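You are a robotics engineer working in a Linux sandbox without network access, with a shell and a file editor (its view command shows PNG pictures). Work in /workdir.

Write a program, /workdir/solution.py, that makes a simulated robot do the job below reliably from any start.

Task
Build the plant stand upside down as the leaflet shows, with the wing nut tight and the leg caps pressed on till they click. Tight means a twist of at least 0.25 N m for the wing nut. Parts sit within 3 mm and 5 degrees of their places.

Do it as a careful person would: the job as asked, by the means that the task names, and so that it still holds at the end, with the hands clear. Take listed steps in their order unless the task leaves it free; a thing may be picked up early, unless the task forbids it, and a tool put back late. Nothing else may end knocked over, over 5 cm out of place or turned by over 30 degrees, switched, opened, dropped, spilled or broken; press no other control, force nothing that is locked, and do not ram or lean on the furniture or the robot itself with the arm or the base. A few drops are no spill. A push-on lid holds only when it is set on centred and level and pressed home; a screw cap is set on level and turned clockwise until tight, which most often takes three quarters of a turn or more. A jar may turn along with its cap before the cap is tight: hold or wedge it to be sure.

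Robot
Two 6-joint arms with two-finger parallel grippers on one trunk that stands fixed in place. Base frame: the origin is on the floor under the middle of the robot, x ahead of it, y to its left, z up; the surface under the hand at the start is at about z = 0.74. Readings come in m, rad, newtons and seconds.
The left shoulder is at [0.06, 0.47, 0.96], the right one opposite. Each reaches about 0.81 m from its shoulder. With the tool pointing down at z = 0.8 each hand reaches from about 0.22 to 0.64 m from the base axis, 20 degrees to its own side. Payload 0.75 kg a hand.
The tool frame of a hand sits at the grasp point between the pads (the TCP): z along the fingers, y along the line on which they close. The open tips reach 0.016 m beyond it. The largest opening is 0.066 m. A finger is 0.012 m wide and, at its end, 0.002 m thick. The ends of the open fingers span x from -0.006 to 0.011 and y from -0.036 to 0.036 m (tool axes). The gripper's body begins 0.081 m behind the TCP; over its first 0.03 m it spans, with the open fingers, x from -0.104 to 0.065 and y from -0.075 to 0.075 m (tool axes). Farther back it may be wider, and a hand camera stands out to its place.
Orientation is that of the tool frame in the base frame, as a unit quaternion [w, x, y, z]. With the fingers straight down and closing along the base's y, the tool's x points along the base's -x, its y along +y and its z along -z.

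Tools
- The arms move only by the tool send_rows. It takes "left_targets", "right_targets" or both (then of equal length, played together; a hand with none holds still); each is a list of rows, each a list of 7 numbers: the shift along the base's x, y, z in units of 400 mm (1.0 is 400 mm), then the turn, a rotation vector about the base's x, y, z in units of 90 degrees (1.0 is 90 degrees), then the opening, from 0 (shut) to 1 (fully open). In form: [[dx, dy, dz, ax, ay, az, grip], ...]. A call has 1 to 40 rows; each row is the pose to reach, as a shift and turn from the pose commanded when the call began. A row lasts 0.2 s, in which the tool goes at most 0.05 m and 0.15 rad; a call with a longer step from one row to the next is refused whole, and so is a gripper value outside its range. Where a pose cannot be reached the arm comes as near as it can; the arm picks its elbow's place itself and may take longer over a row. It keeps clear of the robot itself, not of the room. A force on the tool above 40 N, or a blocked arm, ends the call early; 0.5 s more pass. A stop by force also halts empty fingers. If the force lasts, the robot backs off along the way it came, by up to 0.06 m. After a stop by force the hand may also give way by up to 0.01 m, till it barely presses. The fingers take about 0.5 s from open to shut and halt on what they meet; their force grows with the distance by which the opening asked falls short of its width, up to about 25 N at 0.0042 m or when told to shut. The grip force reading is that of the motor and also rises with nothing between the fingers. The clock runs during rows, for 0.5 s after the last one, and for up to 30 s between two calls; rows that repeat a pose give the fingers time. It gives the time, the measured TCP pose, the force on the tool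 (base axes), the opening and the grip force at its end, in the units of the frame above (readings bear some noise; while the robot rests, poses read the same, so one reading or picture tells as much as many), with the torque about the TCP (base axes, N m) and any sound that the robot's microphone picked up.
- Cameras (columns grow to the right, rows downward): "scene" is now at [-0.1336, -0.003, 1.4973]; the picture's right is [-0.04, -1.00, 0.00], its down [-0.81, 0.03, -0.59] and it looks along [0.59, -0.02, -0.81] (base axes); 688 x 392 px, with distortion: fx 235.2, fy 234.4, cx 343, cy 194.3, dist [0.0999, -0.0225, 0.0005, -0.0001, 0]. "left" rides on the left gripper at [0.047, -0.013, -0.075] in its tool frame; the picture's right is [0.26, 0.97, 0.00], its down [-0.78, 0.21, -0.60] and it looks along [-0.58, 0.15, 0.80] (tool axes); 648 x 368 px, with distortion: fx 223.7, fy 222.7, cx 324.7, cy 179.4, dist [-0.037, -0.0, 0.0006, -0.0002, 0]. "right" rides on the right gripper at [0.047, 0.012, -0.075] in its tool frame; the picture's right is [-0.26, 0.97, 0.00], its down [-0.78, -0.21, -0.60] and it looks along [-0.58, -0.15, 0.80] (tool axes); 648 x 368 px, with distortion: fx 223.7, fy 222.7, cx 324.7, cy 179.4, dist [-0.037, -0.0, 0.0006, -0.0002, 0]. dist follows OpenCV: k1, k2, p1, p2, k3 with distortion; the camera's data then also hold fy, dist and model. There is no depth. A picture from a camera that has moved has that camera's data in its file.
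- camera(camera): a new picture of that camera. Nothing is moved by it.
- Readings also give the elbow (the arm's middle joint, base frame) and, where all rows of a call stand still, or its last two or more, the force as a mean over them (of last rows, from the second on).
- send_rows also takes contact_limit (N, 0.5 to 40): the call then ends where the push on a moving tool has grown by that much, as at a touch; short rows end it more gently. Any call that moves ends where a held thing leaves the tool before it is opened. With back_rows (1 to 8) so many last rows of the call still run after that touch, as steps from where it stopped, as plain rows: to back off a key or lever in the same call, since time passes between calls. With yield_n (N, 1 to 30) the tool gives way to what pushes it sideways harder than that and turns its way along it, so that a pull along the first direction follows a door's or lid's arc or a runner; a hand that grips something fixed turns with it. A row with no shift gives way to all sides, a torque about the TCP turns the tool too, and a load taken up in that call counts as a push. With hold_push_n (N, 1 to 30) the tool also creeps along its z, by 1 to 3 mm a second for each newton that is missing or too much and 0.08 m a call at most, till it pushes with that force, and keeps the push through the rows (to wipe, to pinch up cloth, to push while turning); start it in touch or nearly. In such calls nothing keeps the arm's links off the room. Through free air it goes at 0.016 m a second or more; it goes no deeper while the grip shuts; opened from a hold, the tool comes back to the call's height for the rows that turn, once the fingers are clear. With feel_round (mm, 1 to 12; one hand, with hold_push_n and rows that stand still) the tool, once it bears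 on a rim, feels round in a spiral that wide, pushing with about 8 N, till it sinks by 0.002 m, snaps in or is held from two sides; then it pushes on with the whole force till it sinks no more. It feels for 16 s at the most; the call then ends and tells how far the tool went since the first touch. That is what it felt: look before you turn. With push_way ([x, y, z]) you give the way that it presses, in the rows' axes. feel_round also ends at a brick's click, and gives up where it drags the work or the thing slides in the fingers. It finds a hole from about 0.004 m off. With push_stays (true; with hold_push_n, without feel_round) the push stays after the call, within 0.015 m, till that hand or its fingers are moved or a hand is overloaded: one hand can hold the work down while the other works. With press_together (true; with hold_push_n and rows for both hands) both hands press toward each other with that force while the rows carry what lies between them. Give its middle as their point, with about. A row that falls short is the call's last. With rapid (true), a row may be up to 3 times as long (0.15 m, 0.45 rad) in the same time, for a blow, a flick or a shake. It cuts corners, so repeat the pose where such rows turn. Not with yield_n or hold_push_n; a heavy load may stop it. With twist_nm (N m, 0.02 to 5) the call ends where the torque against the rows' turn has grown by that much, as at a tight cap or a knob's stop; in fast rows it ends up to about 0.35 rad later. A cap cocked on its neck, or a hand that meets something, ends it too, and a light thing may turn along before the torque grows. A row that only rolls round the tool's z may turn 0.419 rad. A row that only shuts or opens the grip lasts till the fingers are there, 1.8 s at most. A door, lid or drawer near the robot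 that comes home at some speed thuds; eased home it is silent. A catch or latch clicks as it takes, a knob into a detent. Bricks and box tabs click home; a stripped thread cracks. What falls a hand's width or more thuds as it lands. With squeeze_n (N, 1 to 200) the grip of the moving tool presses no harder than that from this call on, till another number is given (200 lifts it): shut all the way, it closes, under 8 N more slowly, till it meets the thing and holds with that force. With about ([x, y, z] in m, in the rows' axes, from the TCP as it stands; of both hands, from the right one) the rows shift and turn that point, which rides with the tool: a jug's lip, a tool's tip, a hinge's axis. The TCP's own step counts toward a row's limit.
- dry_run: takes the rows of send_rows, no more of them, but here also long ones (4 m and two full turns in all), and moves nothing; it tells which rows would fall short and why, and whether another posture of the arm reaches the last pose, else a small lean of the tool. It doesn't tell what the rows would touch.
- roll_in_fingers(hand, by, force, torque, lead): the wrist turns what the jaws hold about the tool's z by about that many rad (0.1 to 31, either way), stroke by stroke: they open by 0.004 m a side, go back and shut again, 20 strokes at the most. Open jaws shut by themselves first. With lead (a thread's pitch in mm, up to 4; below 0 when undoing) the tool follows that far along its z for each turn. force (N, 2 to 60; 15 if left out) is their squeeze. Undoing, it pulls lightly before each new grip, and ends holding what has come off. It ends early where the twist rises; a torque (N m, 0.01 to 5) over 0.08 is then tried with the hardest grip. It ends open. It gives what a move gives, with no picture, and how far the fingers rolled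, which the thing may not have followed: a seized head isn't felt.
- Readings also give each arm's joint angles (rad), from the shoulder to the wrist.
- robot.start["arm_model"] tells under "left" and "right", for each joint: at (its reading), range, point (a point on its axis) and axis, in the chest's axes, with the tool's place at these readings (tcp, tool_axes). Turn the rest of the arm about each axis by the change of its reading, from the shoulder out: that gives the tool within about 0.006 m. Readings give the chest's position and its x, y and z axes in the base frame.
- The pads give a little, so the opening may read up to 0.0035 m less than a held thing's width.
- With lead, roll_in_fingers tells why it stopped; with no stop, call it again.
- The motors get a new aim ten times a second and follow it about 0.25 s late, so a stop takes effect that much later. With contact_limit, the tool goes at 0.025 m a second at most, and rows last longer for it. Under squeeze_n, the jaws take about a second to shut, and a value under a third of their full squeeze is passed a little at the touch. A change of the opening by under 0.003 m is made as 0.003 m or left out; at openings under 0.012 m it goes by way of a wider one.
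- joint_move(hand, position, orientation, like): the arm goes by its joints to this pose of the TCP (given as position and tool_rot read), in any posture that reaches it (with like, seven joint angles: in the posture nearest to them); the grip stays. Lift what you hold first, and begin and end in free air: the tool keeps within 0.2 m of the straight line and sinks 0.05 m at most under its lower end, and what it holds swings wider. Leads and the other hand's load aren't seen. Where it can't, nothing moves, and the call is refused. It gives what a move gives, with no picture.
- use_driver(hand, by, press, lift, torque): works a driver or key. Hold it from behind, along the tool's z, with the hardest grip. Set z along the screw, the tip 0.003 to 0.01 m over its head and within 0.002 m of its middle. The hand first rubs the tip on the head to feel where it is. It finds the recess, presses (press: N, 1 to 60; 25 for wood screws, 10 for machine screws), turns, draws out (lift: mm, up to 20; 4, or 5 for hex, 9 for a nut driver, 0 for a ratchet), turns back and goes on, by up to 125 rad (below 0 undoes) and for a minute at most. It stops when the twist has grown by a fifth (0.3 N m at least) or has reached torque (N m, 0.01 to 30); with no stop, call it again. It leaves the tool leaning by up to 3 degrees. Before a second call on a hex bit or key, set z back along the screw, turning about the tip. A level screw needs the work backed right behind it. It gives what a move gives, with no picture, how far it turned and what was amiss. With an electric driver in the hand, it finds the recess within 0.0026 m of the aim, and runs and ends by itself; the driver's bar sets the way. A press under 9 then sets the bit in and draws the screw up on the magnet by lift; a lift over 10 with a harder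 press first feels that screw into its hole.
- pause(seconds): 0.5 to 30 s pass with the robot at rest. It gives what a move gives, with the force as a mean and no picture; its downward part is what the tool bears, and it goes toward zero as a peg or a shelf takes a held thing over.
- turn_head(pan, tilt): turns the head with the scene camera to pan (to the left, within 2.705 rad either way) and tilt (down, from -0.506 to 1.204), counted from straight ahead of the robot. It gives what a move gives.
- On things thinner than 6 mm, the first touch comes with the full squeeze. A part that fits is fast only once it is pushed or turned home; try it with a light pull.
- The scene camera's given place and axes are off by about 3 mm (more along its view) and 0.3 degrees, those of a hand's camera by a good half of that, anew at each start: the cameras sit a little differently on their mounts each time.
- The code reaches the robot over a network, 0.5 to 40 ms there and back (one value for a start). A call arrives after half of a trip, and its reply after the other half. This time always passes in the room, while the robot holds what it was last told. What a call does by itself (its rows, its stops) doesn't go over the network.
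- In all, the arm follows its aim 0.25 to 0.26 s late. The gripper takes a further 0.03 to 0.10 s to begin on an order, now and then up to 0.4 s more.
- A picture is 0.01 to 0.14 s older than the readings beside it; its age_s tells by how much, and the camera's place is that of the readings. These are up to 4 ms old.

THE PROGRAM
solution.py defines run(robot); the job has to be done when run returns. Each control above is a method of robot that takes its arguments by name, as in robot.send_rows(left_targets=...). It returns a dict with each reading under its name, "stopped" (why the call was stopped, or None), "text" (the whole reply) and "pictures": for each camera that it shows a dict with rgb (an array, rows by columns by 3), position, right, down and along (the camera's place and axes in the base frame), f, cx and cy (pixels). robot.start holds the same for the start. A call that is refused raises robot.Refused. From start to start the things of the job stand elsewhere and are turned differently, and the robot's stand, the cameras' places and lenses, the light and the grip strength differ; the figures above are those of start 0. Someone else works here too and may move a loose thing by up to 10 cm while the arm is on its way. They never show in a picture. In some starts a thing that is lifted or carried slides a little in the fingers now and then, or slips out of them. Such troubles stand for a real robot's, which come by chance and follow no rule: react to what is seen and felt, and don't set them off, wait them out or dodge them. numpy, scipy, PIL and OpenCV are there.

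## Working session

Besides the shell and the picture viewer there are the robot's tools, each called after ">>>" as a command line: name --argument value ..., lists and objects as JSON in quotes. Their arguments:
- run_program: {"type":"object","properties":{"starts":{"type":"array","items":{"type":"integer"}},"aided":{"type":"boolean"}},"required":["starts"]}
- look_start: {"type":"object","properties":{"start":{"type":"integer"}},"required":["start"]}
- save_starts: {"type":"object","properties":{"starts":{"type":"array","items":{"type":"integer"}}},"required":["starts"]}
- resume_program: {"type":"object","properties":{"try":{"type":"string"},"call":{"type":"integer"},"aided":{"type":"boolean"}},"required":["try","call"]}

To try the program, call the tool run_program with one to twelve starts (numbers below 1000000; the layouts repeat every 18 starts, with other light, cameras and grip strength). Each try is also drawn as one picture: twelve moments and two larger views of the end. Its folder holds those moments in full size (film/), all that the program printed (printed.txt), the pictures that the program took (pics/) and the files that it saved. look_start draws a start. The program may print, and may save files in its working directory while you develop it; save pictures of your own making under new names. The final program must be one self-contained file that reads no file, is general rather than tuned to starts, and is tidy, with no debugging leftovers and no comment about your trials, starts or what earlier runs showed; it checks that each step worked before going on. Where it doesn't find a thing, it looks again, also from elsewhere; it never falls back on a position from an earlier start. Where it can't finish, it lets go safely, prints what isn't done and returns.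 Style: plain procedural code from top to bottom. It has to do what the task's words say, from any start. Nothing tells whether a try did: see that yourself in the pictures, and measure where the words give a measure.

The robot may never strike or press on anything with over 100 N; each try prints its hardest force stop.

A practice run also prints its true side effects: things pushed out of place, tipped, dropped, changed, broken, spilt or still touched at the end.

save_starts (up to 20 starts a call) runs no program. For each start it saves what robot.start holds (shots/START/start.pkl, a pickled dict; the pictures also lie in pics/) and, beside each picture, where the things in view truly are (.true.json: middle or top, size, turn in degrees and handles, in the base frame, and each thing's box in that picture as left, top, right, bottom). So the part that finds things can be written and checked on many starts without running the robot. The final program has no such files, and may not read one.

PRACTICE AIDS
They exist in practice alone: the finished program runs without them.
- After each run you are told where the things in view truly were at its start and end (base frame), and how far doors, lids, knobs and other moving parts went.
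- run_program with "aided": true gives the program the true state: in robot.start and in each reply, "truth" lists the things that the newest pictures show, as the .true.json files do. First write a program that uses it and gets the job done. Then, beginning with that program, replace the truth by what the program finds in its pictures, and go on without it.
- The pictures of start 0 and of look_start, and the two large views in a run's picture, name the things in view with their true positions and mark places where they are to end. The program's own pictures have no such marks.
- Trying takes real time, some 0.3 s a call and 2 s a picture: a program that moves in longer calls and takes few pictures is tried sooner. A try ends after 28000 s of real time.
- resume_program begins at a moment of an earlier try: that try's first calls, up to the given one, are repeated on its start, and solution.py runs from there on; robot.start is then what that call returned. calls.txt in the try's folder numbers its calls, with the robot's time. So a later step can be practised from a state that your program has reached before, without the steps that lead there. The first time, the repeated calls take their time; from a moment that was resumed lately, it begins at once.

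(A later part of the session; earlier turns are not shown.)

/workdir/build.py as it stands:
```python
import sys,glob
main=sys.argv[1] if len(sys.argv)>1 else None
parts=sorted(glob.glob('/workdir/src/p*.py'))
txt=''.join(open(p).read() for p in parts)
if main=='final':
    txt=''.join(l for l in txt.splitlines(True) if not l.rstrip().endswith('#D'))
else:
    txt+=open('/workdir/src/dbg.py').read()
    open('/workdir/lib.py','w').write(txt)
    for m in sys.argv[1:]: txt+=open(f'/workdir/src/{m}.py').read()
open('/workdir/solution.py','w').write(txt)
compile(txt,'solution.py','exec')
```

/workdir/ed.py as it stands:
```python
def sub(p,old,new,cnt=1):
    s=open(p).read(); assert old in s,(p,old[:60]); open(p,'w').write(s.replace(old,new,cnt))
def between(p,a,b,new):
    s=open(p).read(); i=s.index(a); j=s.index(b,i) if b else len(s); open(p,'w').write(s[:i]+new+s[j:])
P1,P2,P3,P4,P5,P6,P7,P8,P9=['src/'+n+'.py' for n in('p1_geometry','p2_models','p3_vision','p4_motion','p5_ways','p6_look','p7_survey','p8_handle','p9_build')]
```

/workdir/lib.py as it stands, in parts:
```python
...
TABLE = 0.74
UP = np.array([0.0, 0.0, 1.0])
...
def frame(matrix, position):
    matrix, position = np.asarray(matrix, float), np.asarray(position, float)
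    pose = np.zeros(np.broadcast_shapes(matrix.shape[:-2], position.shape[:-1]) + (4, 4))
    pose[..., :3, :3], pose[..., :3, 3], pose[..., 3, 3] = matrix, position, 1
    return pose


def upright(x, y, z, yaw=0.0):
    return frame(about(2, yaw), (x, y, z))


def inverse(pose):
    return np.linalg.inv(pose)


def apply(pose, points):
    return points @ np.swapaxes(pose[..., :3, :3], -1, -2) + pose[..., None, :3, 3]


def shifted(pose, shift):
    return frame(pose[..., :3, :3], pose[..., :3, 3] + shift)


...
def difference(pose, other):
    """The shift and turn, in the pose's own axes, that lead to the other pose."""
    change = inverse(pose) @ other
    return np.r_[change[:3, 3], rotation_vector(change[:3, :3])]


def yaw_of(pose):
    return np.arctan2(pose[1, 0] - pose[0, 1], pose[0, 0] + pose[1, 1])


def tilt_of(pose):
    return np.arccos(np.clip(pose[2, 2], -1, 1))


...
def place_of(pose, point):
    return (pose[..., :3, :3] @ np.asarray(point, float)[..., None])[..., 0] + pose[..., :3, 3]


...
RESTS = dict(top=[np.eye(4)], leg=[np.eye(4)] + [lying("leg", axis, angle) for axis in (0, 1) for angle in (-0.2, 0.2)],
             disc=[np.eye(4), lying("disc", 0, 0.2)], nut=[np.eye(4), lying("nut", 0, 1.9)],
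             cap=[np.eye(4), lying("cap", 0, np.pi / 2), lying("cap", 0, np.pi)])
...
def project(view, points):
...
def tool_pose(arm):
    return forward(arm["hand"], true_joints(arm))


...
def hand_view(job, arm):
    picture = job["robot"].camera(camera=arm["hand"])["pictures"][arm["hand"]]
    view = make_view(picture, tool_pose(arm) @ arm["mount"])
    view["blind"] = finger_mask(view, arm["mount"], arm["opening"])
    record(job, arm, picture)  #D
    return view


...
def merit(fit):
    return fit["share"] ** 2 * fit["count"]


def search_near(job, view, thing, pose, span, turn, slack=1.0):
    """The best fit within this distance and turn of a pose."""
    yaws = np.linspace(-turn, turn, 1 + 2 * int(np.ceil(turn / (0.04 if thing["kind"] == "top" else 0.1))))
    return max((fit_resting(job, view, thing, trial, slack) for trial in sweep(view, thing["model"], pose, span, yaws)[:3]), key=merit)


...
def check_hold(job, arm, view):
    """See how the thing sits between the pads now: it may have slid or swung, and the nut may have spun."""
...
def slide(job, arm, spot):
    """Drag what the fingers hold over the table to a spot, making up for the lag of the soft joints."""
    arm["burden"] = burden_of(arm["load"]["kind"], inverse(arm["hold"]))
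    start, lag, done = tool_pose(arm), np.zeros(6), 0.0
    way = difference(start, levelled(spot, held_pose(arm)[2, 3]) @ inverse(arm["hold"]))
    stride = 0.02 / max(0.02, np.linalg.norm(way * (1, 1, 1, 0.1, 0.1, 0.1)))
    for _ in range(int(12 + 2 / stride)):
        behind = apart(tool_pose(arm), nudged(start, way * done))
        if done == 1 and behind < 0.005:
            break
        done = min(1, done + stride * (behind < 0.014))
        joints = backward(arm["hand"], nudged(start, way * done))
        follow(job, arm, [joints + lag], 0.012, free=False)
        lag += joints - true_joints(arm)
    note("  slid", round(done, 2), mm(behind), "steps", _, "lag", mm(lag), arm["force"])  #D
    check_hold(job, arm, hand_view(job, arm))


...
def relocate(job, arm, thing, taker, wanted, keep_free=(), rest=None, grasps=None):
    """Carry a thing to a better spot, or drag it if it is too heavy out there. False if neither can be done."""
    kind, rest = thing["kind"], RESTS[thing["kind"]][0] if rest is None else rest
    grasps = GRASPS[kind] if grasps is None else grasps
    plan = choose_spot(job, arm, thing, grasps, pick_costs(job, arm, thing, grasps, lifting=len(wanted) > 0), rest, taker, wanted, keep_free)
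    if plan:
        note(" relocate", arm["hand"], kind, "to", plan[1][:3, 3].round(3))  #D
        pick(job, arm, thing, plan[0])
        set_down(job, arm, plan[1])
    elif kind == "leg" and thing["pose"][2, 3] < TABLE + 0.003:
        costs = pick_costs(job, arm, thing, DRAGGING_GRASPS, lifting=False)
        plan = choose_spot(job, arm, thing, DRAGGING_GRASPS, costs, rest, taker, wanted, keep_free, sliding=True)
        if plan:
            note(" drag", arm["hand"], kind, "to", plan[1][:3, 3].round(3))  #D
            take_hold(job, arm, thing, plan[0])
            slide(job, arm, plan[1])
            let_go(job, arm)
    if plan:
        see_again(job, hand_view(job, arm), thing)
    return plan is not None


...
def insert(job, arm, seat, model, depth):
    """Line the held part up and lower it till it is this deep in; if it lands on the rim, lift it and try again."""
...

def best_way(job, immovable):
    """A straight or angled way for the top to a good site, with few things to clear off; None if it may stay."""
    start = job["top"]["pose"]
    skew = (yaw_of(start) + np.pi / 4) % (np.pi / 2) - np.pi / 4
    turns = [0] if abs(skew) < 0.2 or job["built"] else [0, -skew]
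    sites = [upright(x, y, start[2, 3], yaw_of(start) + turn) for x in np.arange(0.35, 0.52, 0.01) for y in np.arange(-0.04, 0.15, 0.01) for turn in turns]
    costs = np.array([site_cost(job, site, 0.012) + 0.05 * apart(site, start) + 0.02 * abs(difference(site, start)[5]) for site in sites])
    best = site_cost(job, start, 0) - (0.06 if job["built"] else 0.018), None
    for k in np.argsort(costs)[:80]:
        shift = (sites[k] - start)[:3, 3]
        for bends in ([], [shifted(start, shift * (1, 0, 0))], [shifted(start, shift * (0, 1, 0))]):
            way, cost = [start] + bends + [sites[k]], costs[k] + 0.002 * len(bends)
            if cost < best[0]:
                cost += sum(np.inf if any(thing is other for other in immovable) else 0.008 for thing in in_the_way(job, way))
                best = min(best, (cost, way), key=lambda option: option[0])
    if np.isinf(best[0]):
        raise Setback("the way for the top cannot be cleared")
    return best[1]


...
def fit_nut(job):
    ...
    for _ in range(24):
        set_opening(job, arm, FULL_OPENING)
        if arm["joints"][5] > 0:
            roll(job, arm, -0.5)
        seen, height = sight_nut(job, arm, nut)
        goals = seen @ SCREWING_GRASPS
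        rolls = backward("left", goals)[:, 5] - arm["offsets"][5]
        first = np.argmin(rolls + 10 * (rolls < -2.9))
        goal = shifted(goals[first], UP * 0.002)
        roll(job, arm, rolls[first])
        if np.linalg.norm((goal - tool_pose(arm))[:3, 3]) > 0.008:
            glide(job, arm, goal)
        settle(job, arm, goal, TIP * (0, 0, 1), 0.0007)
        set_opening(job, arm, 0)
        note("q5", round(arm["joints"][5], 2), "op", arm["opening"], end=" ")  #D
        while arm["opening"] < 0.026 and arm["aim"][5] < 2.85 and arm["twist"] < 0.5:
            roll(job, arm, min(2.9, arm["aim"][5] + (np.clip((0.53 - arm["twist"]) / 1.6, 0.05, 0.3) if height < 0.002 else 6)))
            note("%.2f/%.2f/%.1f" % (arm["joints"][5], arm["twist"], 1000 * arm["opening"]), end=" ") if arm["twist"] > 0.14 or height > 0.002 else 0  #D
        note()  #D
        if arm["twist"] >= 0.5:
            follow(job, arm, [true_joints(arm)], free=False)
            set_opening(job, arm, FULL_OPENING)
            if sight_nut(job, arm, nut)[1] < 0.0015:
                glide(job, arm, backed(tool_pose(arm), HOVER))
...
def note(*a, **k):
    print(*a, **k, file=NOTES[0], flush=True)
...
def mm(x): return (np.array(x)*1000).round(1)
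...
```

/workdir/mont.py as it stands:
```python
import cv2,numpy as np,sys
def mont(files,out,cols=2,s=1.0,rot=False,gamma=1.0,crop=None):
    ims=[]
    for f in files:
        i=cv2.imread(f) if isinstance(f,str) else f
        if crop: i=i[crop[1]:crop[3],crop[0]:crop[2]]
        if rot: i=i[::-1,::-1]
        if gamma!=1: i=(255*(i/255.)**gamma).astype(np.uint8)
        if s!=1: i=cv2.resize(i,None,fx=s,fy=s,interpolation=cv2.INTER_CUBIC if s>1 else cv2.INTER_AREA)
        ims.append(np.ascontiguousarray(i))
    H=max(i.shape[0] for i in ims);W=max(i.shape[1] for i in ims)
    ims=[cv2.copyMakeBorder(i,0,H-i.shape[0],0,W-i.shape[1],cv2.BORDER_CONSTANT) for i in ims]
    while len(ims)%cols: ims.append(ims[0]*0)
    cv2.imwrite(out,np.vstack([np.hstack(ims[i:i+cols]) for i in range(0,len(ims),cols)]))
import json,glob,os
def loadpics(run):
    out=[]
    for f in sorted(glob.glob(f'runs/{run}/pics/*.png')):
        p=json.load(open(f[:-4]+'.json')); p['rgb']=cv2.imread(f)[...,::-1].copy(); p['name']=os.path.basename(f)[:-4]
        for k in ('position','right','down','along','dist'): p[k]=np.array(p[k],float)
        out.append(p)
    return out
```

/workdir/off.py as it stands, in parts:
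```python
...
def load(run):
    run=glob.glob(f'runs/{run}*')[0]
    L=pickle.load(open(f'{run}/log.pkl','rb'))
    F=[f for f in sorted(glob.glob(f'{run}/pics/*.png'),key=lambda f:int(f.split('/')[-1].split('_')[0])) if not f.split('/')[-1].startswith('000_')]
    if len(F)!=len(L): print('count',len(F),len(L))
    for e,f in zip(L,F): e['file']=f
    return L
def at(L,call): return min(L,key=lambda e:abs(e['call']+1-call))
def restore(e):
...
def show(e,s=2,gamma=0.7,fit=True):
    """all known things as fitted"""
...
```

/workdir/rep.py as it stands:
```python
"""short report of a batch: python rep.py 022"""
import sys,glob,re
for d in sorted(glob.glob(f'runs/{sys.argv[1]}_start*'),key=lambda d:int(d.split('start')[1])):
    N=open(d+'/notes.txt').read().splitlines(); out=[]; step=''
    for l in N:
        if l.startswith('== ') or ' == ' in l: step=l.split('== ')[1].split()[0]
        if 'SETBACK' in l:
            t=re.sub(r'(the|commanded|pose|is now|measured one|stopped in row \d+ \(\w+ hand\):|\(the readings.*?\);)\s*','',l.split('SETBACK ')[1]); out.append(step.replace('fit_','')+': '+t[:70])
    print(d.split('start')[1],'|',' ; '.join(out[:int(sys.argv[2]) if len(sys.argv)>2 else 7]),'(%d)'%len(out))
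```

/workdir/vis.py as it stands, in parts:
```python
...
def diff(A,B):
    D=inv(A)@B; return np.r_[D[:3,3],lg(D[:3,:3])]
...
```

```bash
cd /workdir; sed -n 95,120p runs/022_start81/notes.txt | cut -c1-220; grep -c "" runs/022_start81/calls.txt; grep -n -B7 -A3 "46 N" runs/022_start81/calls.txt | cut -c1-250
```

```text
 inspect disc 116 0.88 [  0.8   0.2   1.   -1.    3.5 -43.2] call 407
== fit_nut call 407 t 24
  watch nut 1.0 0.15 120 0.85 [-0.  -0.  -0.9] call 410
 took left nut [0.518 0.231 0.74 ] lean 0.0 op 0.0194 [ 0.1 -0.1 -0.4] call 416
  hold nut 93 0.91 [-0.5  0.1  3.3 -1.2 -1.1  5. ]
 bring left nut cost 0.63 torque 5.6 r 0.552
  aligned 2 [-0.1  0.1  0.6 -2.6 -2.2  0. ] call 428
  sink 0:12.0 0:11.2 3:11.2
  pull 0.3 op 0.0163
  nut 111 0.86 [-0.3  0.   8.5] q5 -0.65 op 0.0175 2.89/0.07/17.1 
  nut 118 0.89 [-0.3 -0.   7.8] q5 -0.3 op 0.0175 2.89/0.03/17.5 
  nut 123 0.92 [-0.4  0.   7.1] q5 -0.3 op 0.0179 2.89/0.05/15.6 
  nut 111 0.85 [-0.2 -0.   6. ] q5 -0.67 op 0.0175 2.89/0.05/17.5 
  nut 122 0.9 [-0.3 -0.2  5.7] q5 -0.24 op 0.0175 2.89/0.02/17.5 
  nut 126 0.93 [-0.3 -0.1  5. ] q5 -0.26 op 0.0 2.89/0.06/0.0 
TEXT stopped in row 11 (left hand): the force on the tool passed its limit at 46 N (the readings are from after the stop); the commanded pose is now the measured one
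  roll the left arm was stopped: stopped in row 11 (left hand): the force on the tool passed its limit at 46 N (the readings are from after the stop); the commanded pose is now the measured one 0.0597
  nut 81 0.92 [0.2 0.2 4.8] q5 0.08 op 0.0179 2.89/0.07/15.6 
  nut 119 0.92 [-0.1 -0.2  4.1] q5 -0.65 op 0.0175 2.89/0.06/17.1 
  nut 125 0.92 [-0.1 -0.3  3.5] q5 -0.27 op 0.0167 2.89/0.08/16.7 
  nut 125 0.92 [-0.2 -0.2  2.9] q5 -0.26 op 0.0167 2.89/0.07/3.0 
  nut 120 0.92 [-0.2 -0.3  2.4] q5 -0.34 op 0.0175 2.89/0.08/3.0 
  nut 119 0.9 [-0.2 -0.3  1.6] q5 -0.36 op 0.0175 0.22/0.31/16.0 0.35/0.39/16.3 0.43/0.48/16.3 0.47/0.55/16.3 
  nut 114 0.9 [-0.3 -0.1  1.2] == fit_cap call 552 t 34
 took left cap [0.288 0.234 0.74 ] lean 0.0 op 0.022 [-0.8 -0.2 -0.7] call 560
 bring left cap cost 0.07 torque 5.6 r 0.567
704
```

```bash
cd /workdir; for d in runs/022_start*; do echo $d $(grep -E "^  nut .*q5" $d/notes.txt | sed -E 's/.*\] q5 [^ ]+ op ([0-9.]+) .*\/([0-9.]+) *$/\1>\2/' | sed 's/0\.0//' | tr '\n' ' ' | cut -c1-200); done; sed -n '/^47[0-9]/p;/^48[0-9]/p' runs/022_start81/calls.txt | cut -c1-150
```

```text
runs/022_start72 174>17.4 179>17.4 164>16.4 174>17.4 174>16.9 174>17.2 177>17.7 177>16.9 174>17.4 174>15.6 179>16.9
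runs/022_start73 171>17.1 164>16.4 178>17.8 168>3.2 175>17.5 171>16.8 175>15.4 171>16.8 nut 127 0.93 [-0.4 -0.9 1.8] q5 -0.26 op 185 175>15.7 175>15.7
runs/022_start75 173>17.3 178>17.4 174>17.4 181>15.8 174>17.3 178>17.5 167>16.6 179>17.7 179>17.7 175>17.5 172>16.3
runs/022_start76 168>16.7 179>17.5 179>15.3 185>17.4 188>18.8 181>15.4 176>15.2 18>17.1 153>3.4 nut 113 0.83 [-0. 0. 1.9] q5 -0.27 op 177 17>15.8
runs/022_start77 173>15.4 178>15.7 178>15.1 173>14.6 17>16.7 173>15.1 178>15.4 173>15.1 175>14.6 175>15.1 178>15.1 178>16.2
runs/022_start78
runs/022_start79
runs/022_start80 175>15.3 175>16.9 173>15.1 169>14.0 162>15.5 175>15.3 175>15.3 167>16.6 169>16.7 176>15.3 173>3.1 nut 122 0.91 [-0. -0.5 1.9] q5 -0.32 op 171 167>15.3
runs/022_start81 175>17.1 175>17.5 179>15.6 175>17.5 175>17.5 >0.0 179>15.6 175>17.1 167>16.7 167>3.0 175>3.0 175>16.3
runs/022_start82 176>17.3 176>17.6 179>17.6 173>17.3 176>17.3 173>17.3 176>17.3 176>17.6 173>17.3 173>15.7 176>16.3
runs/022_start83 173>17.2 167>16.5 176>17.6 172>17.0 176>17.4 175>17.4 176>17.5 175>17.4 176>17.0 nut 115 0.88 [-0.4 0.3 1.2] q5 -0.32 op 179 177>16.8
runs/022_start84 172>17.2 183>18.2 173>17.2 174>17.4 171>17.1 174>17.3 175>17.4 175>17.3 178>17.7 175>16.0 168>16.0
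470 912.3 s send_rows
471 918.0 s send_rows
472 919.8 s send_rows
473 925.3 s send_rows
474 925.4 s camera
475 927.1 s send_rows
476 928.6 s send_rows
477 930.2 s send_rows
478 931.9 s send_rows
479 937.9 s send_rows
480 939.6 s send_rows
481 945.2 s send_rows
482 945.2 s camera
483 947.0 s send_rows
484 948.5 s send_rows
485 950.2 s send_rows
486 951.8 s send_rows
487 953.4 s send_rows
488 955.2 s send_rows
489 961.2 s send_rows
```

```bash
cd /workdir; python rep.py 022 5; python rep.py 021 4
```

```text
72 | cap: cap does not sit well in fingers call 651 ; cap: right arm was stopped: held thing left tool; call 654 ; cap: cap cannot be reached call 668 ; cap: cap cannot be reached call 668 ; cap: cap cannot be reached call 668 (8)
73 | gather_legs: cap is not where it was call 107 ; gather_legs: cap has been moved call 152 ; share_caps: leg has been moved call 239 ; leg: right arm was stopped: held thing left tool; call 388 ; nut: nut has slipped call 532 (6)
75 | share_caps: cap is not where it was call 93 (1)
76 | place_top: cap needs anor grasp call 73 (1)
77 | share_caps: cap has been moved call 73 ; leg: leg cannot be lined up with its place call 269 ; leg: leg is not where it was call 279 ; leg: leg cannot be lined up with its place call 412 ; nut: nut has slipped call 515 (5)
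78 | nut: left arm was stopped: held thing left tool; call 266 ; nut: nut cannot be reached call 324 ; nut: nut cannot be reached call 324 ; nut: nut cannot be reached call 324 ; nut: nut cannot be reached call 324 (8)
79 | place_top: top does not stay in its place call 219 ; place_top: top does not stay in its place call 355 ; place_top: top does not stay in its place call 481 ; place_top: top does not stay in its place call 608 ; place_top: top does not stay in its place call 736 (8)
80 | disc: left arm was stopped: held thing left tool; call 344 ; nut: nut has slipped call 411 ; cap: cap is not where it was call 626 (3)
81 | share_caps: cap has been moved call 137 (1)
82 |  (0)
83 | place_top: top is not where it was call 59 (1)
84 |  (0)
72 | get_bearings: top is not where it was call 35 ; get_bearings: top is not where it was call 52 ; get_bearings: top is not where it was call 69 ; get_bearings: top is not where it was call 85 (14)
73 | leg: leg cannot be reached call 274 ; leg: leg cannot be reached call 274 ; leg: leg cannot be reached call 274 ; leg: leg cannot be reached call 274 (8)
74 | leg: leg cannot be lined up with its place call 324 ; disc: top is not where it was call 491 ; disc: left arm was stopped: held thing left tool; call 493 ; disc: top is not where it was call 543 (8)
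75 | leg: leg does not go on call 333 ; leg: leg does not go on call 409 ; leg: leg does not go on call 496 ; leg: leg does not go on call 589 (8)
77 | share_caps: left arm was stopped: force on tool passed its limit at 55 N call 123 ; share_caps: left arm was stopped: force on tool passed its limit at 40 N call 128 ; leg: leg is not where it was call 142 ; leg: leg is not right down call 166 (12)
78 | share_caps: cap needs anor grasp call 60 ; share_caps: cap cannot be reached call 95 ; share_caps: cap cannot be reached call 95 ; share_caps: cap cannot be reached call 95 (8)
79 | place_top: left arm was stopped: held thing left tool; call 59 ; leg: top is not where it was call 150 ; leg: leg is not where it was call 161 ; leg: leg is not where it was call 167 (9)
80 | leg: left arm was stopped: held thing left tool; call 145 ; nut: nut has slipped call 389 ; nut: nut is not to be seen call 440 ; nut: nut is not to be seen call 488 (9)
82 | share_caps: cap cannot be reached call 135 ; share_caps: cap cannot be reached call 135 ; share_caps: cap cannot be reached call 135 ; share_caps: cap cannot be reached call 135 (8)
84 | share_caps: cap is not where it was call 71 ; share_caps: cap is not where it was call 77 ; share_caps: cap is not where it was call 85 ; share_caps: cap is not where it was call 91 (8)
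85 | leg: leg is not where it was call 225 ; nut: nut does not sit well in fingers call 339 (2)
88 | leg: leg is not where it was call 169 (1)
```

```bash
cd /workdir; cat > v/e1.py <<'E'
import sys; sys.path.insert(0,'.')
from ed import *
sub(P9,'''def best_way(job, immovable):''','''def way_through(start, places, turn):
    """Poses of the top along a way. The stud turns it only as it slides, so a long turn takes extra strokes to and fro."""
    while True:
        gone = np.cumsum(np.linalg.norm(np.diff([start[:3, 3]] + places, axis=0), axis=1)) + 1e-6
        if abs(turn) < 2 * gone[-1]:
            return [start] + [upright(*place, yaw_of(start) + turn * share) for place, share in zip(places, gone / gone[-1])]
        places = places + [places[-1] + (0.05, 0, 0), places[-1]]


def best_way(job, immovable):''')
sub(P9,'''        shift = (sites[k] - start)[:3, 3]
        for bends in ([], [shifted(start, shift * (1, 0, 0))], [shifted(start, shift * (0, 1, 0))]):
            way, cost = [start] + bends + [sites[k]], costs[k] + 0.002 * len(bends)
''','''        here, there = start[:3, 3], sites[k][:3, 3]
        for bends in ([], [here + (there - here) * (1, 0, 0)], [here + (there - here) * (0, 1, 0)]):
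            way, cost = way_through(start, bends + [there], difference(start, sites[k])[5]), costs[k] + 0.002 * len(bends)
''')
sub(P8,'''    note("  slid", round(done, 2), mm(behind), "steps", _, "lag", mm(lag), arm["force"])  #D
    check_hold(job, arm, hand_view(job, arm))
''','''    note("  slid", round(done, 2), mm(behind), "steps", _, "lag", mm(lag), arm["force"])  #D
''')
sub(P8,'''            slide(job, arm, plan[1])
''','''            slide(job, arm, plan[1])
            check_hold(job, arm, hand_view(job, arm))
''')
sub(P9,'''        goal = shifted(goals[first], UP * 0.002)
''','''        goal = goals[first] @ frame(np.eye(3), (-0.0008, 0, -0.001))
''')
sub(P9,'''        while arm["opening"] < 0.026 and arm["aim"][5]''','''        while 0.012 < arm["opening"] < 0.026 and arm["aim"][5]''')
E
python v/e1.py; python build.py xrun; cat > v/o78.py <<'E'
import sys; sys.path.insert(0,'.')
from off import *
import lib
L=load('022_start78')
for e in L:
    if 290<e['call']<312: print(e['call'],e['hand'],[ (t['pose'] is None) for t in e['things'] if t['kind']=='nut'])
ims=[show(at(L,c),1) for c in (292,297,301,306,309,312)]
cv2.imwrite('v/a.png',np.vstack([np.hstack(ims[:2]),np.hstack(ims[2:4]),np.hstack(ims[4:])]))
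E
python v/o78.py
```

```text
291 left [False]
296 left [False]
299 left [False]
306 left [True]
309 left [False]
```

View /workdir/v/a.png

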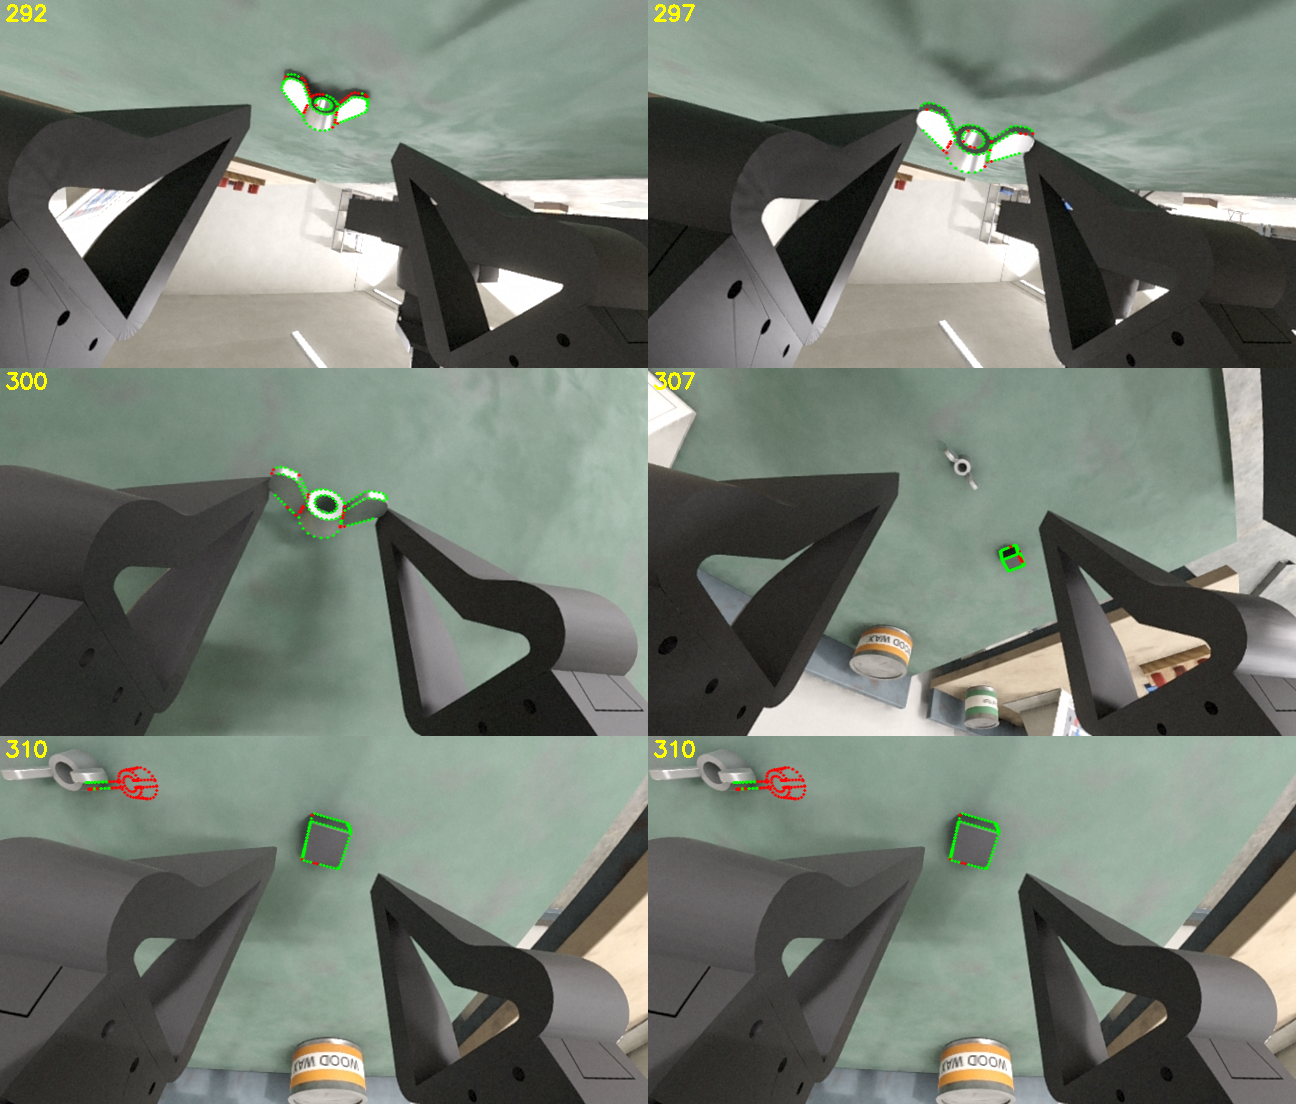

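```bash
cd /workdir; grep -n -A40 "call 6[2-3][0-9]" runs/022_start72/notes.txt | grep -A28 "fit_cap" | tail -32 | cut -c1-150; cat > v/o72.py <<'E'
import sys; sys.path.insert(0,'.')
from off import *
L=load('022_start72')
print([e['call']+1 for e in L if e['call']>630])
C=[e for e in L if e['call']>636][:8]
ims=[show(e,1) for e in C]
while len(ims)<8: ims.append(ims[0]*0)
cv2.imwrite('v/a.png',np.vstack([np.hstack(ims[k:k+2]) for k in (0,2,4,6)]))
E
python v/o72.py
```

```text
162-== fit_cap call 651 t 44
163-TEXT stopped in row 27 (right hand): the held thing left the tool; the commanded pose is now the measured one
164-SETBACK the right arm was stopped: stopped in row 27 (right hand): the held thing left the tool; the commanded pose is now the measured one call 6
165-== fit_cap call 654 t 44
166-  below 35 0.36 [   0.9   -0.9   -3.2   -9.3   49.8 -163. ]
167-  found cap [ 0.273 -0.149  0.74 ] 22 tilt 0.0 61 0.92
168-SETBACK the cap cannot be reached call 668
169-== fit_cap call 668 t 48
170-SETBACK the cap cannot be reached call 668
171-== fit_cap call 668 t 49
172-SETBACK the cap cannot be reached call 668
173-== fit_cap call 668 t 49
174-SETBACK the cap cannot be reached call 668
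175-== fit_cap call 668 t 49
176-SETBACK the cap cannot be reached call 668
177-== fit_cap call 668 t 49
178-SETBACK the cap cannot be reached call 668
179-== withdraw call 668 t 50
[632, 634, 640, 641, 646, 651, 657, 660, 663, 666, 668]
```

View /workdir/v/a.png

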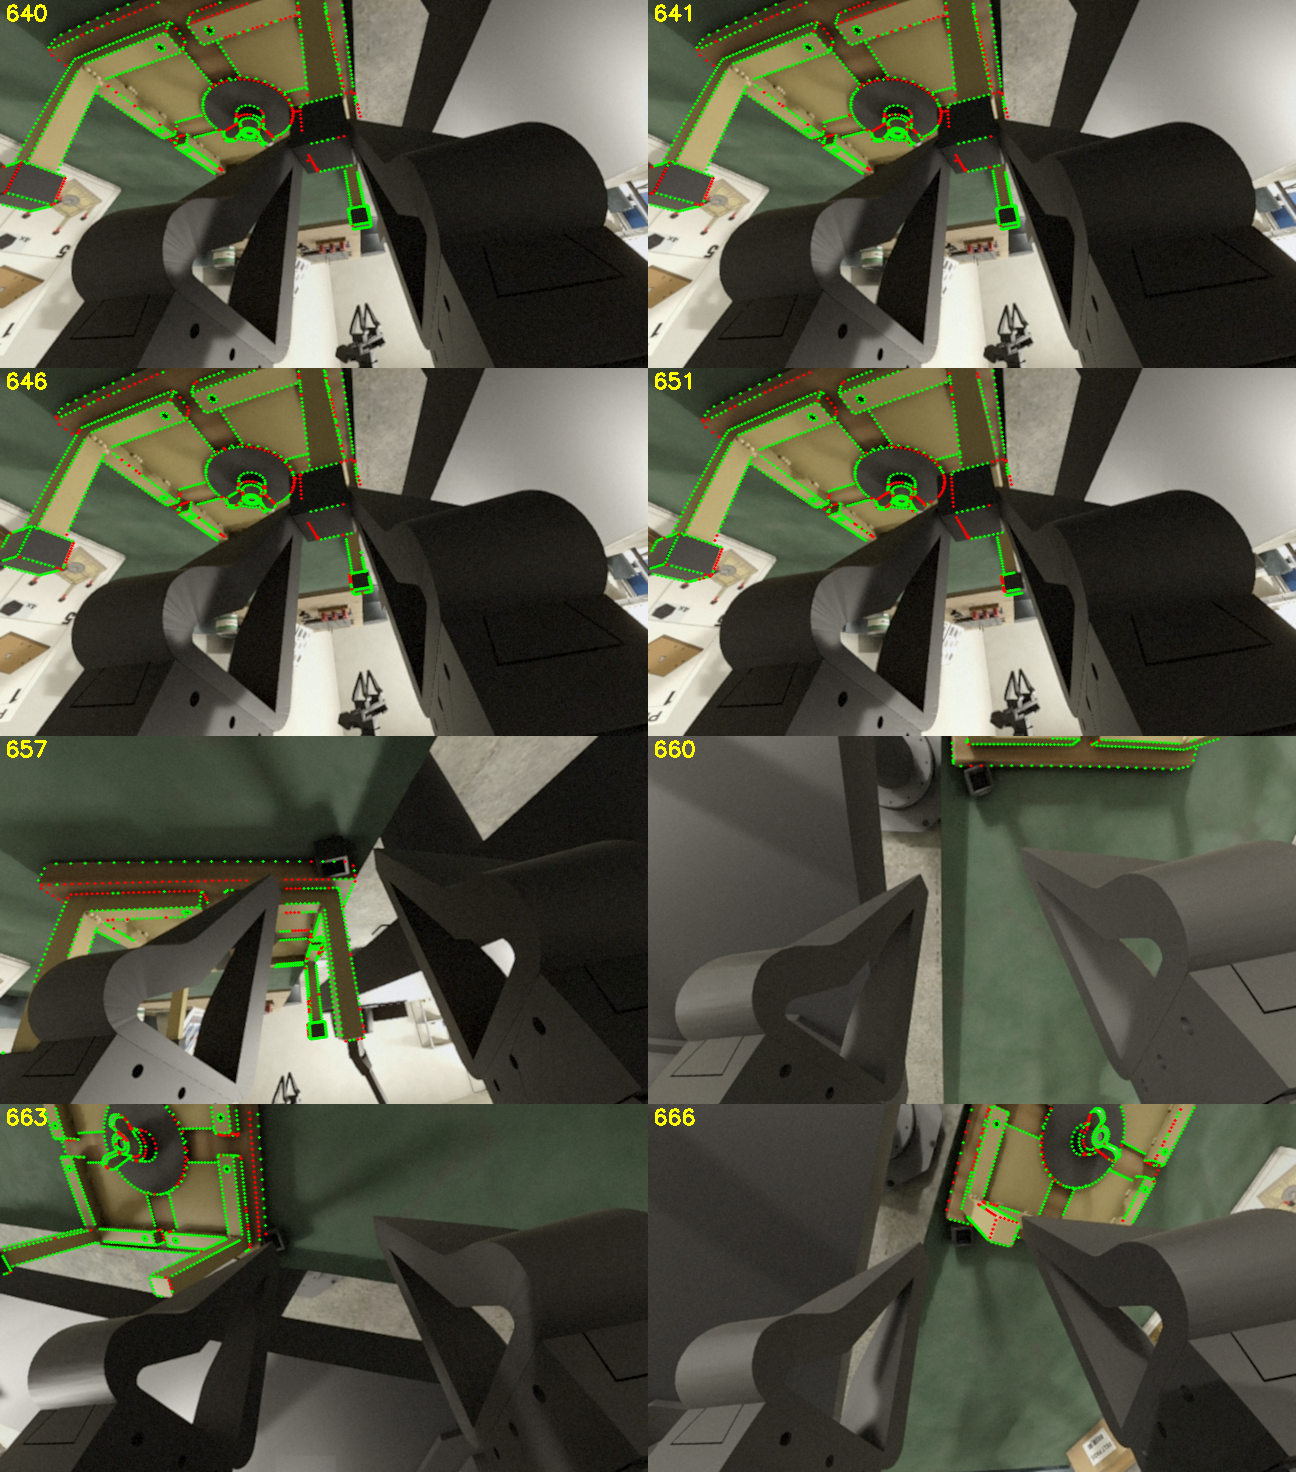

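```bash
cd /workdir; cat > v/o72.py <<'E'
import sys; sys.path.insert(0,'.')
from off import *
L=load('022_start72')
def crop(v,p,half=22,s=6,g=0.5):
    uv=project(v,apply(inverse(v['pose']),p[None]))[0]
    im=cv2.getRectSubPix(v['rgb'][...,::-1].copy(),(2*half,2*half),tuple(map(float,uv)))
    return cv2.resize((255*(im/255.)**g).astype(np.uint8),None,fx=s,fy=s,interpolation=cv2.INTER_CUBIC)
P=np.array([0.273,-0.149,0.75]); row=[]
for c in (657,660,663,666,668):
    job,arm,v=restore(at(L,c)); row.append(crop(v,P))
    cap=[t for t in job['things'] if t['kind']=='cap'][0]
    for rest in RESTS['cap']:
        pose=shifted(rest,np.r_[(P-place_of(rest,cap['model']['middle']))[:2],TABLE])
        f=search_near(job,v,cap,pose,0.014,np.pi,1); print(c,round(tilt_of(rest),1),f['count'],round(f['share'],2),round(merit(f)),round(np.linalg.norm(P-v['pose'][:3,3]),2))
rows=[np.hstack(row)]
for runs in ((73,75,76,77,78),(80,81,82,83,84)):
    row=[]
    for s in runs:
        L=load(f'022_start{s}')
        best=None
        for e in L:
            if e['arm'] and not e['arm']['load']:
                cam=tool_pose(e['arm'])@e['arm']['mount']
                for t in e['things']:
                    if t['kind']=='cap' and t['pose'] is not None:
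                        q=place_of(inverse(cam),t['pose'][:3,3])
                        if q[2]>0.1 and np.hypot(q[0],q[1])<0.5*q[2] and q[1]<0 and (best is None or abs(q[2]-0.16)<best[0]): best=(abs(q[2]-0.16),e,t['pose'][:3,3]+(0,0,0.01))
        job,arm,v=restore(best[1]); row.append(crop(v,best[2]))
    rows.append(np.hstack(row))
cv2.imwrite('v/a.png',np.vstack(rows))
E
python v/o72.py
```

```text
657 0.0 80 0.8 51 0.18
657 1.6 77 0.77 46 0.18
657 3.1 112 0.85 81 0.18
660 0.0 54 0.79 34 0.25
660 1.6 70 0.85 51 0.25
660 3.1 74 0.74 41 0.25
663 0.0 44 0.69 21 0.27
663 1.6 43 0.62 17 0.27
663 3.1 68 0.68 31 0.27
666 0.0 27 0.47 6 0.27
666 1.6 26 0.49 6 0.27
666 3.1 67 0.63 26 0.27
668 0.0 22 0.48 5 0.2
668 1.6 66 0.84 46 0.2
668 3.1 56 0.64 23 0.2
```

View /workdir/v/a.png

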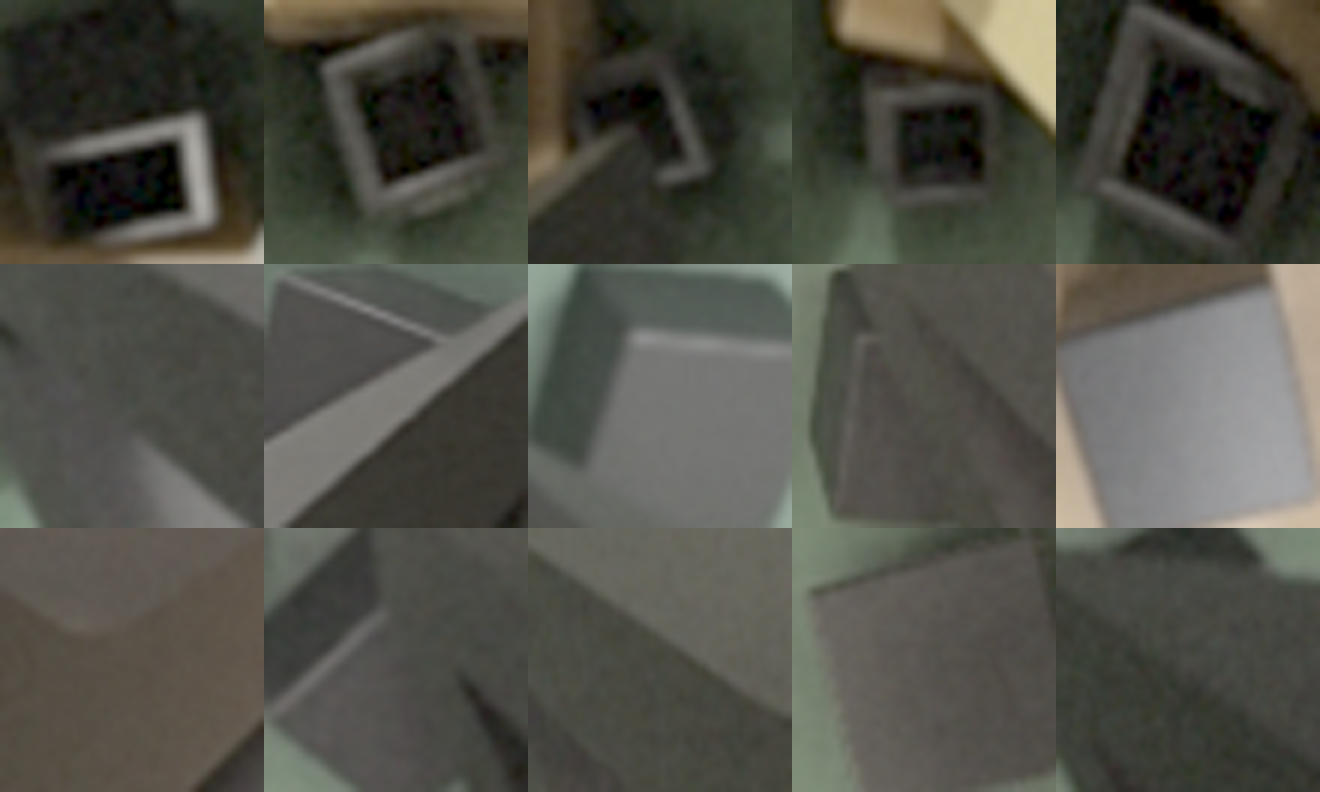

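```bash
cd /workdir; sed -n 150,162p runs/022_start72/notes.txt | cut -c1-150; echo; grep -h "took .* cap" runs/02[12]_start*/notes.txt | sed -E 's/.* op ([0-9.]+) .*/\1/' | sort | uniq -c | awk '{printf "%s:%s ",$2,$1}'; echo; grep -h -A3 "bring .* cap" runs/022_start*/notes.txt | grep sink | cut -c1-80 | head -50 | awk '{printf "%s;", $0}' | sed 's/  sink//g'; cat > v/o72.py <<'E'
import sys; sys.path.insert(0,'.')
from off import *
L=load('022_start72')
ims=[]
for c in (632,634,646,651):
    e=at(L,c); job,arm,v=restore(e)
    raw=cv2.resize((255*(v['rgb'][...,::-1]/255.)**0.45).astype(np.uint8),None,fx=3,fy=3,interpolation=cv2.INTER_CUBIC)
    im=show(e,3,0.45)
    ims.append(np.vstack([raw[240:560,820:1140],im[240:560,820:1140]]))
cv2.imwrite('v/a.png',np.hstack(ims))
E
python v/o72.py
```

```text
  hold cap 32 0.56 [ 0.5  0.3 -0.3  4.7 -0.5 -8.1]
  hold cap 31 0.55 [-0.   0.1  0.   0.8  0.8 -1.7]
  aligned 2 [ 0.6  0.   0.1 -1.3  1.9 -1.4] call 634
  sink 0:15.6 0:13.5 0:13.6 3:13.8 6:13.7
  hold cap 35 0.61 [-0.4 -0.4  0.2 -3.7  2.5  7.5]
  in [ 0.7  0.4 13.7 -2.8 -3.6  9.4]
  hold cap 33 0.61 [ 0.  -0.1 -0.   0.3  1.2  0. ]
  hold cap 35 0.61 [-0.2  0.3  0.1 -1.9  1.5  3.8]
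  aligned 1 [-0.6  0.2  0.1 -1.8  2.6  4.6] call 646
  sink 0:14.3 0:13.8 3:13.8 6:13.7
  hold cap 27 0.47 [ 0.2  0.8 -0.1  0.7  4.  -2.1]
SETBACK the cap does not sit well in the fingers call 651
== fit_cap call 651 t 44

0.0218:3 0.0219:2 0.022:24 0.0221:67 0.0222:35 0.0224:1 
 0:17.2 3:11.9 0:10.2 0:6.8; 0:13.8 0:11.5 0:9.4 0:6.9; 0:16.2 0:13.2 0:12.5 3:8.4; 0:14.1 0:11.0 0:8.6; 0:14.1 0:12.4 0:11.4 3:7.8; 0:13.0 0:8.2; 0:15.8 0:14.5 0:14.7 3:13.4 0:13.0 3:13.0 6:13.0; 0:14.1 0:11.2 0:8.1; 0:15.5 0:11.9 0:11.2 3:11.1 6:11.2; 0:16.0 0:13.1 0:11.6 0:12.8 3:12.9 6:6.0; 0:14.8 0:12.6 0:10.8 0:8.6; 0:16.7 0:16.7 3:14.6 0:11.8 0:11.7 3:8.7; 0:14.4 0:11.7 0:9.6 0:8.3; 0:15.6 0:16.2 3:11.7 0:6.2; 0:13.0 0:12.1 3:12.1 6:10.6 0:8.2; 0:13.3 0:12.5 3:11.0 0:8.7; 0:13.9 0:10.1 0:6.0; 0:15.1 0:11.3 0:9.0; 0:14.8 0:11.7 0:9.0; 0:13.3 0:13.3 3:13.2 6:13.3; 0:15.5 0:13.7 0:11.3 0:9.6 0:8.3; 0:15.8 0:14.1 0:11.2 0:6.9; 0:14.8 0:12.6 0:11.1 0:8.3; 0:18.5 3:14.3 0:14.1 3:9.6 0:8.1; 0:13.8 0:10.5 0:9.0 0:7.0; 0:14.2 0:13.3 3:10.4 0:10.9 3:7.1; 0:20.7 3:14.3 0:10.2 0:9.5 3:7.6; 0:16.8 0:11.8 0:9.1 0:5.9; 0:12.0 0:14.2 3:6.3; 0:16.0 0:14.3 0:12.5 0:9.9 0:8.9; 0:14.5 0:13.3 3:9.5 0:7.7; 0:15.9 0:13.3 0:12.6 3:11.5 6:6.9; 0:18.3 3:16.1 0:13.9 0:12.0 0:11.8 3:7.8; 0:15.9 0:13.3 0:11.8 0:11.3 3:6.6; 0:20.2 3:17.4 0:16.5 3:12.1 0:9.0 0:9.4 3:5.1; 0:13.4 0:12.2 0:11.1 3:6.6; 0:17.0 0:11.8 0:11.1 3:9.9 6:7.1; 0:15.4 0:12.8 0:11.4 0:8.1;
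```

View /workdir/v/a.png

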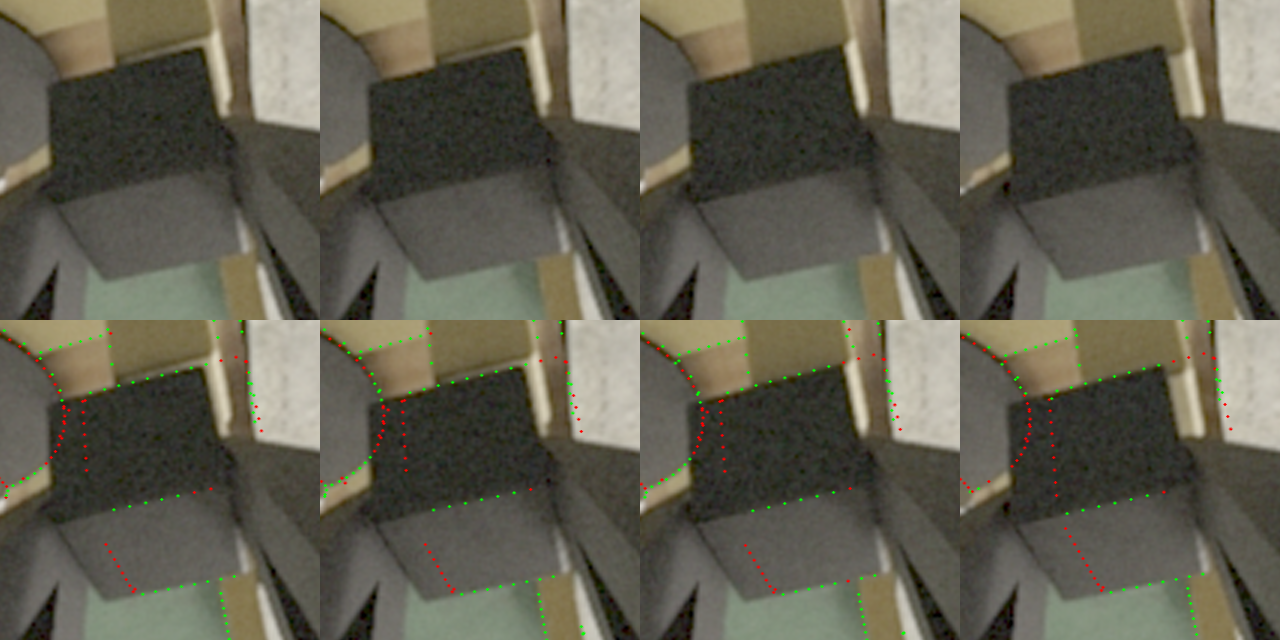

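```bash
cd /workdir; sed -n 143,151p runs/022_start72/notes.txt | cut -c1-150; cat > v/o.py <<'E'
import sys; sys.path.insert(0,'.')
from off import *
import collections
R=collections.defaultdict(list)
for s in (72,73,75,76,77,78,80,81,82,83,84):
    L=pickle.load(open(f'runs/022_start{s}/log.pkl','rb'))
    for e in L:
        a=e['arm']
        if a and a['load']:
            k=a['load']['kind']; h=a['hold']
            p=place_of(h,(0,0,dict(cap=0.0125,leg=0.105,nut=0.007,disc=0.01,top=0.017)[k]))
            R[k,a['hand']].append((p[1]*1000,s,e['call']))
for k,v in R.items():
    v=np.array(v); print(k,len(v),np.percentile(v[:,0],[0,2,10,50,90,98,100]).round(1), v[np.abs(v[:,0])>1.5][:,1:].astype(int).tolist()[:12])
E
python v/o.py
```

```text
  hold cap 32 0.57 [-0.2  0.3  0.1 -1.3  3.1  2.2]
  hold cap 32 0.56 [-0.6  0.2  0.3 -5.2  3.   9.8]
  aligned 4 [-0.7 -0.   0.3 -6.3  3.   8.6] call 621
  sink 0:15.6 0:13.9 0:14.0 3:13.9 6:13.9
  hold cap 36 0.63 [ 0.2 -0.  -0.1  1.6  1.1 -1.6]
  in [ 1.4  0.7 13.9  2.4 -5.  -0.7]
  hold cap 34 0.6 [-0.1  0.   0.  -0.8  1.4  2.2]
  hold cap 32 0.56 [ 0.5  0.3 -0.3  4.7 -0.5 -8.1]
  hold cap 31 0.55 [-0.   0.1  0.   0.8  0.8 -1.7]
('leg', 'left') 138 [-3.3 -3.2 -2.4 -0.   0.6  1.3  1.3] [[73, 62], [75, 63], [76, 242], [76, 247], [76, 250], [76, 256], [77, 198], [77, 203], [77, 207], [80, 226], [81, 289], [81, 294]]
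('top', 'right') 7 [-0.1 -0.1 -0.  -0.   0.   0.   0. ] []
('cap', 'right') 211 [-0.4 -0.4 -0.3 -0.1  0.4  5.2  5.4] [[72, 607], [72, 612], [72, 617], [72, 620], [72, 626], [72, 627], [72, 631], [72, 633], [72, 639], [72, 640], [72, 645], [72, 650]]
('cap', 'left') 196 [-0.8 -0.4 -0.1  0.   0.2  0.3  0.7] []
('leg', 'right') 119 [-2.3 -0.4 -0.2  0.1  2.1  3.4  3.6] [[72, 301], [75, 328], [75, 333], [75, 338], [75, 344], [76, 306], [76, 310], [76, 313], [77, 329], [77, 361], [77, 429], [77, 434]]
('disc', 'left') 53 [-0.1 -0.  -0.   0.1  0.1  0.2  0.2] []
('nut', 'left') 46 [-0.7 -0.6 -0.3 -0.1  0.1  0.2  0.2] []
('top', 'left') 5 [-0. -0. -0.  0.  0.  0.  0.] []
```

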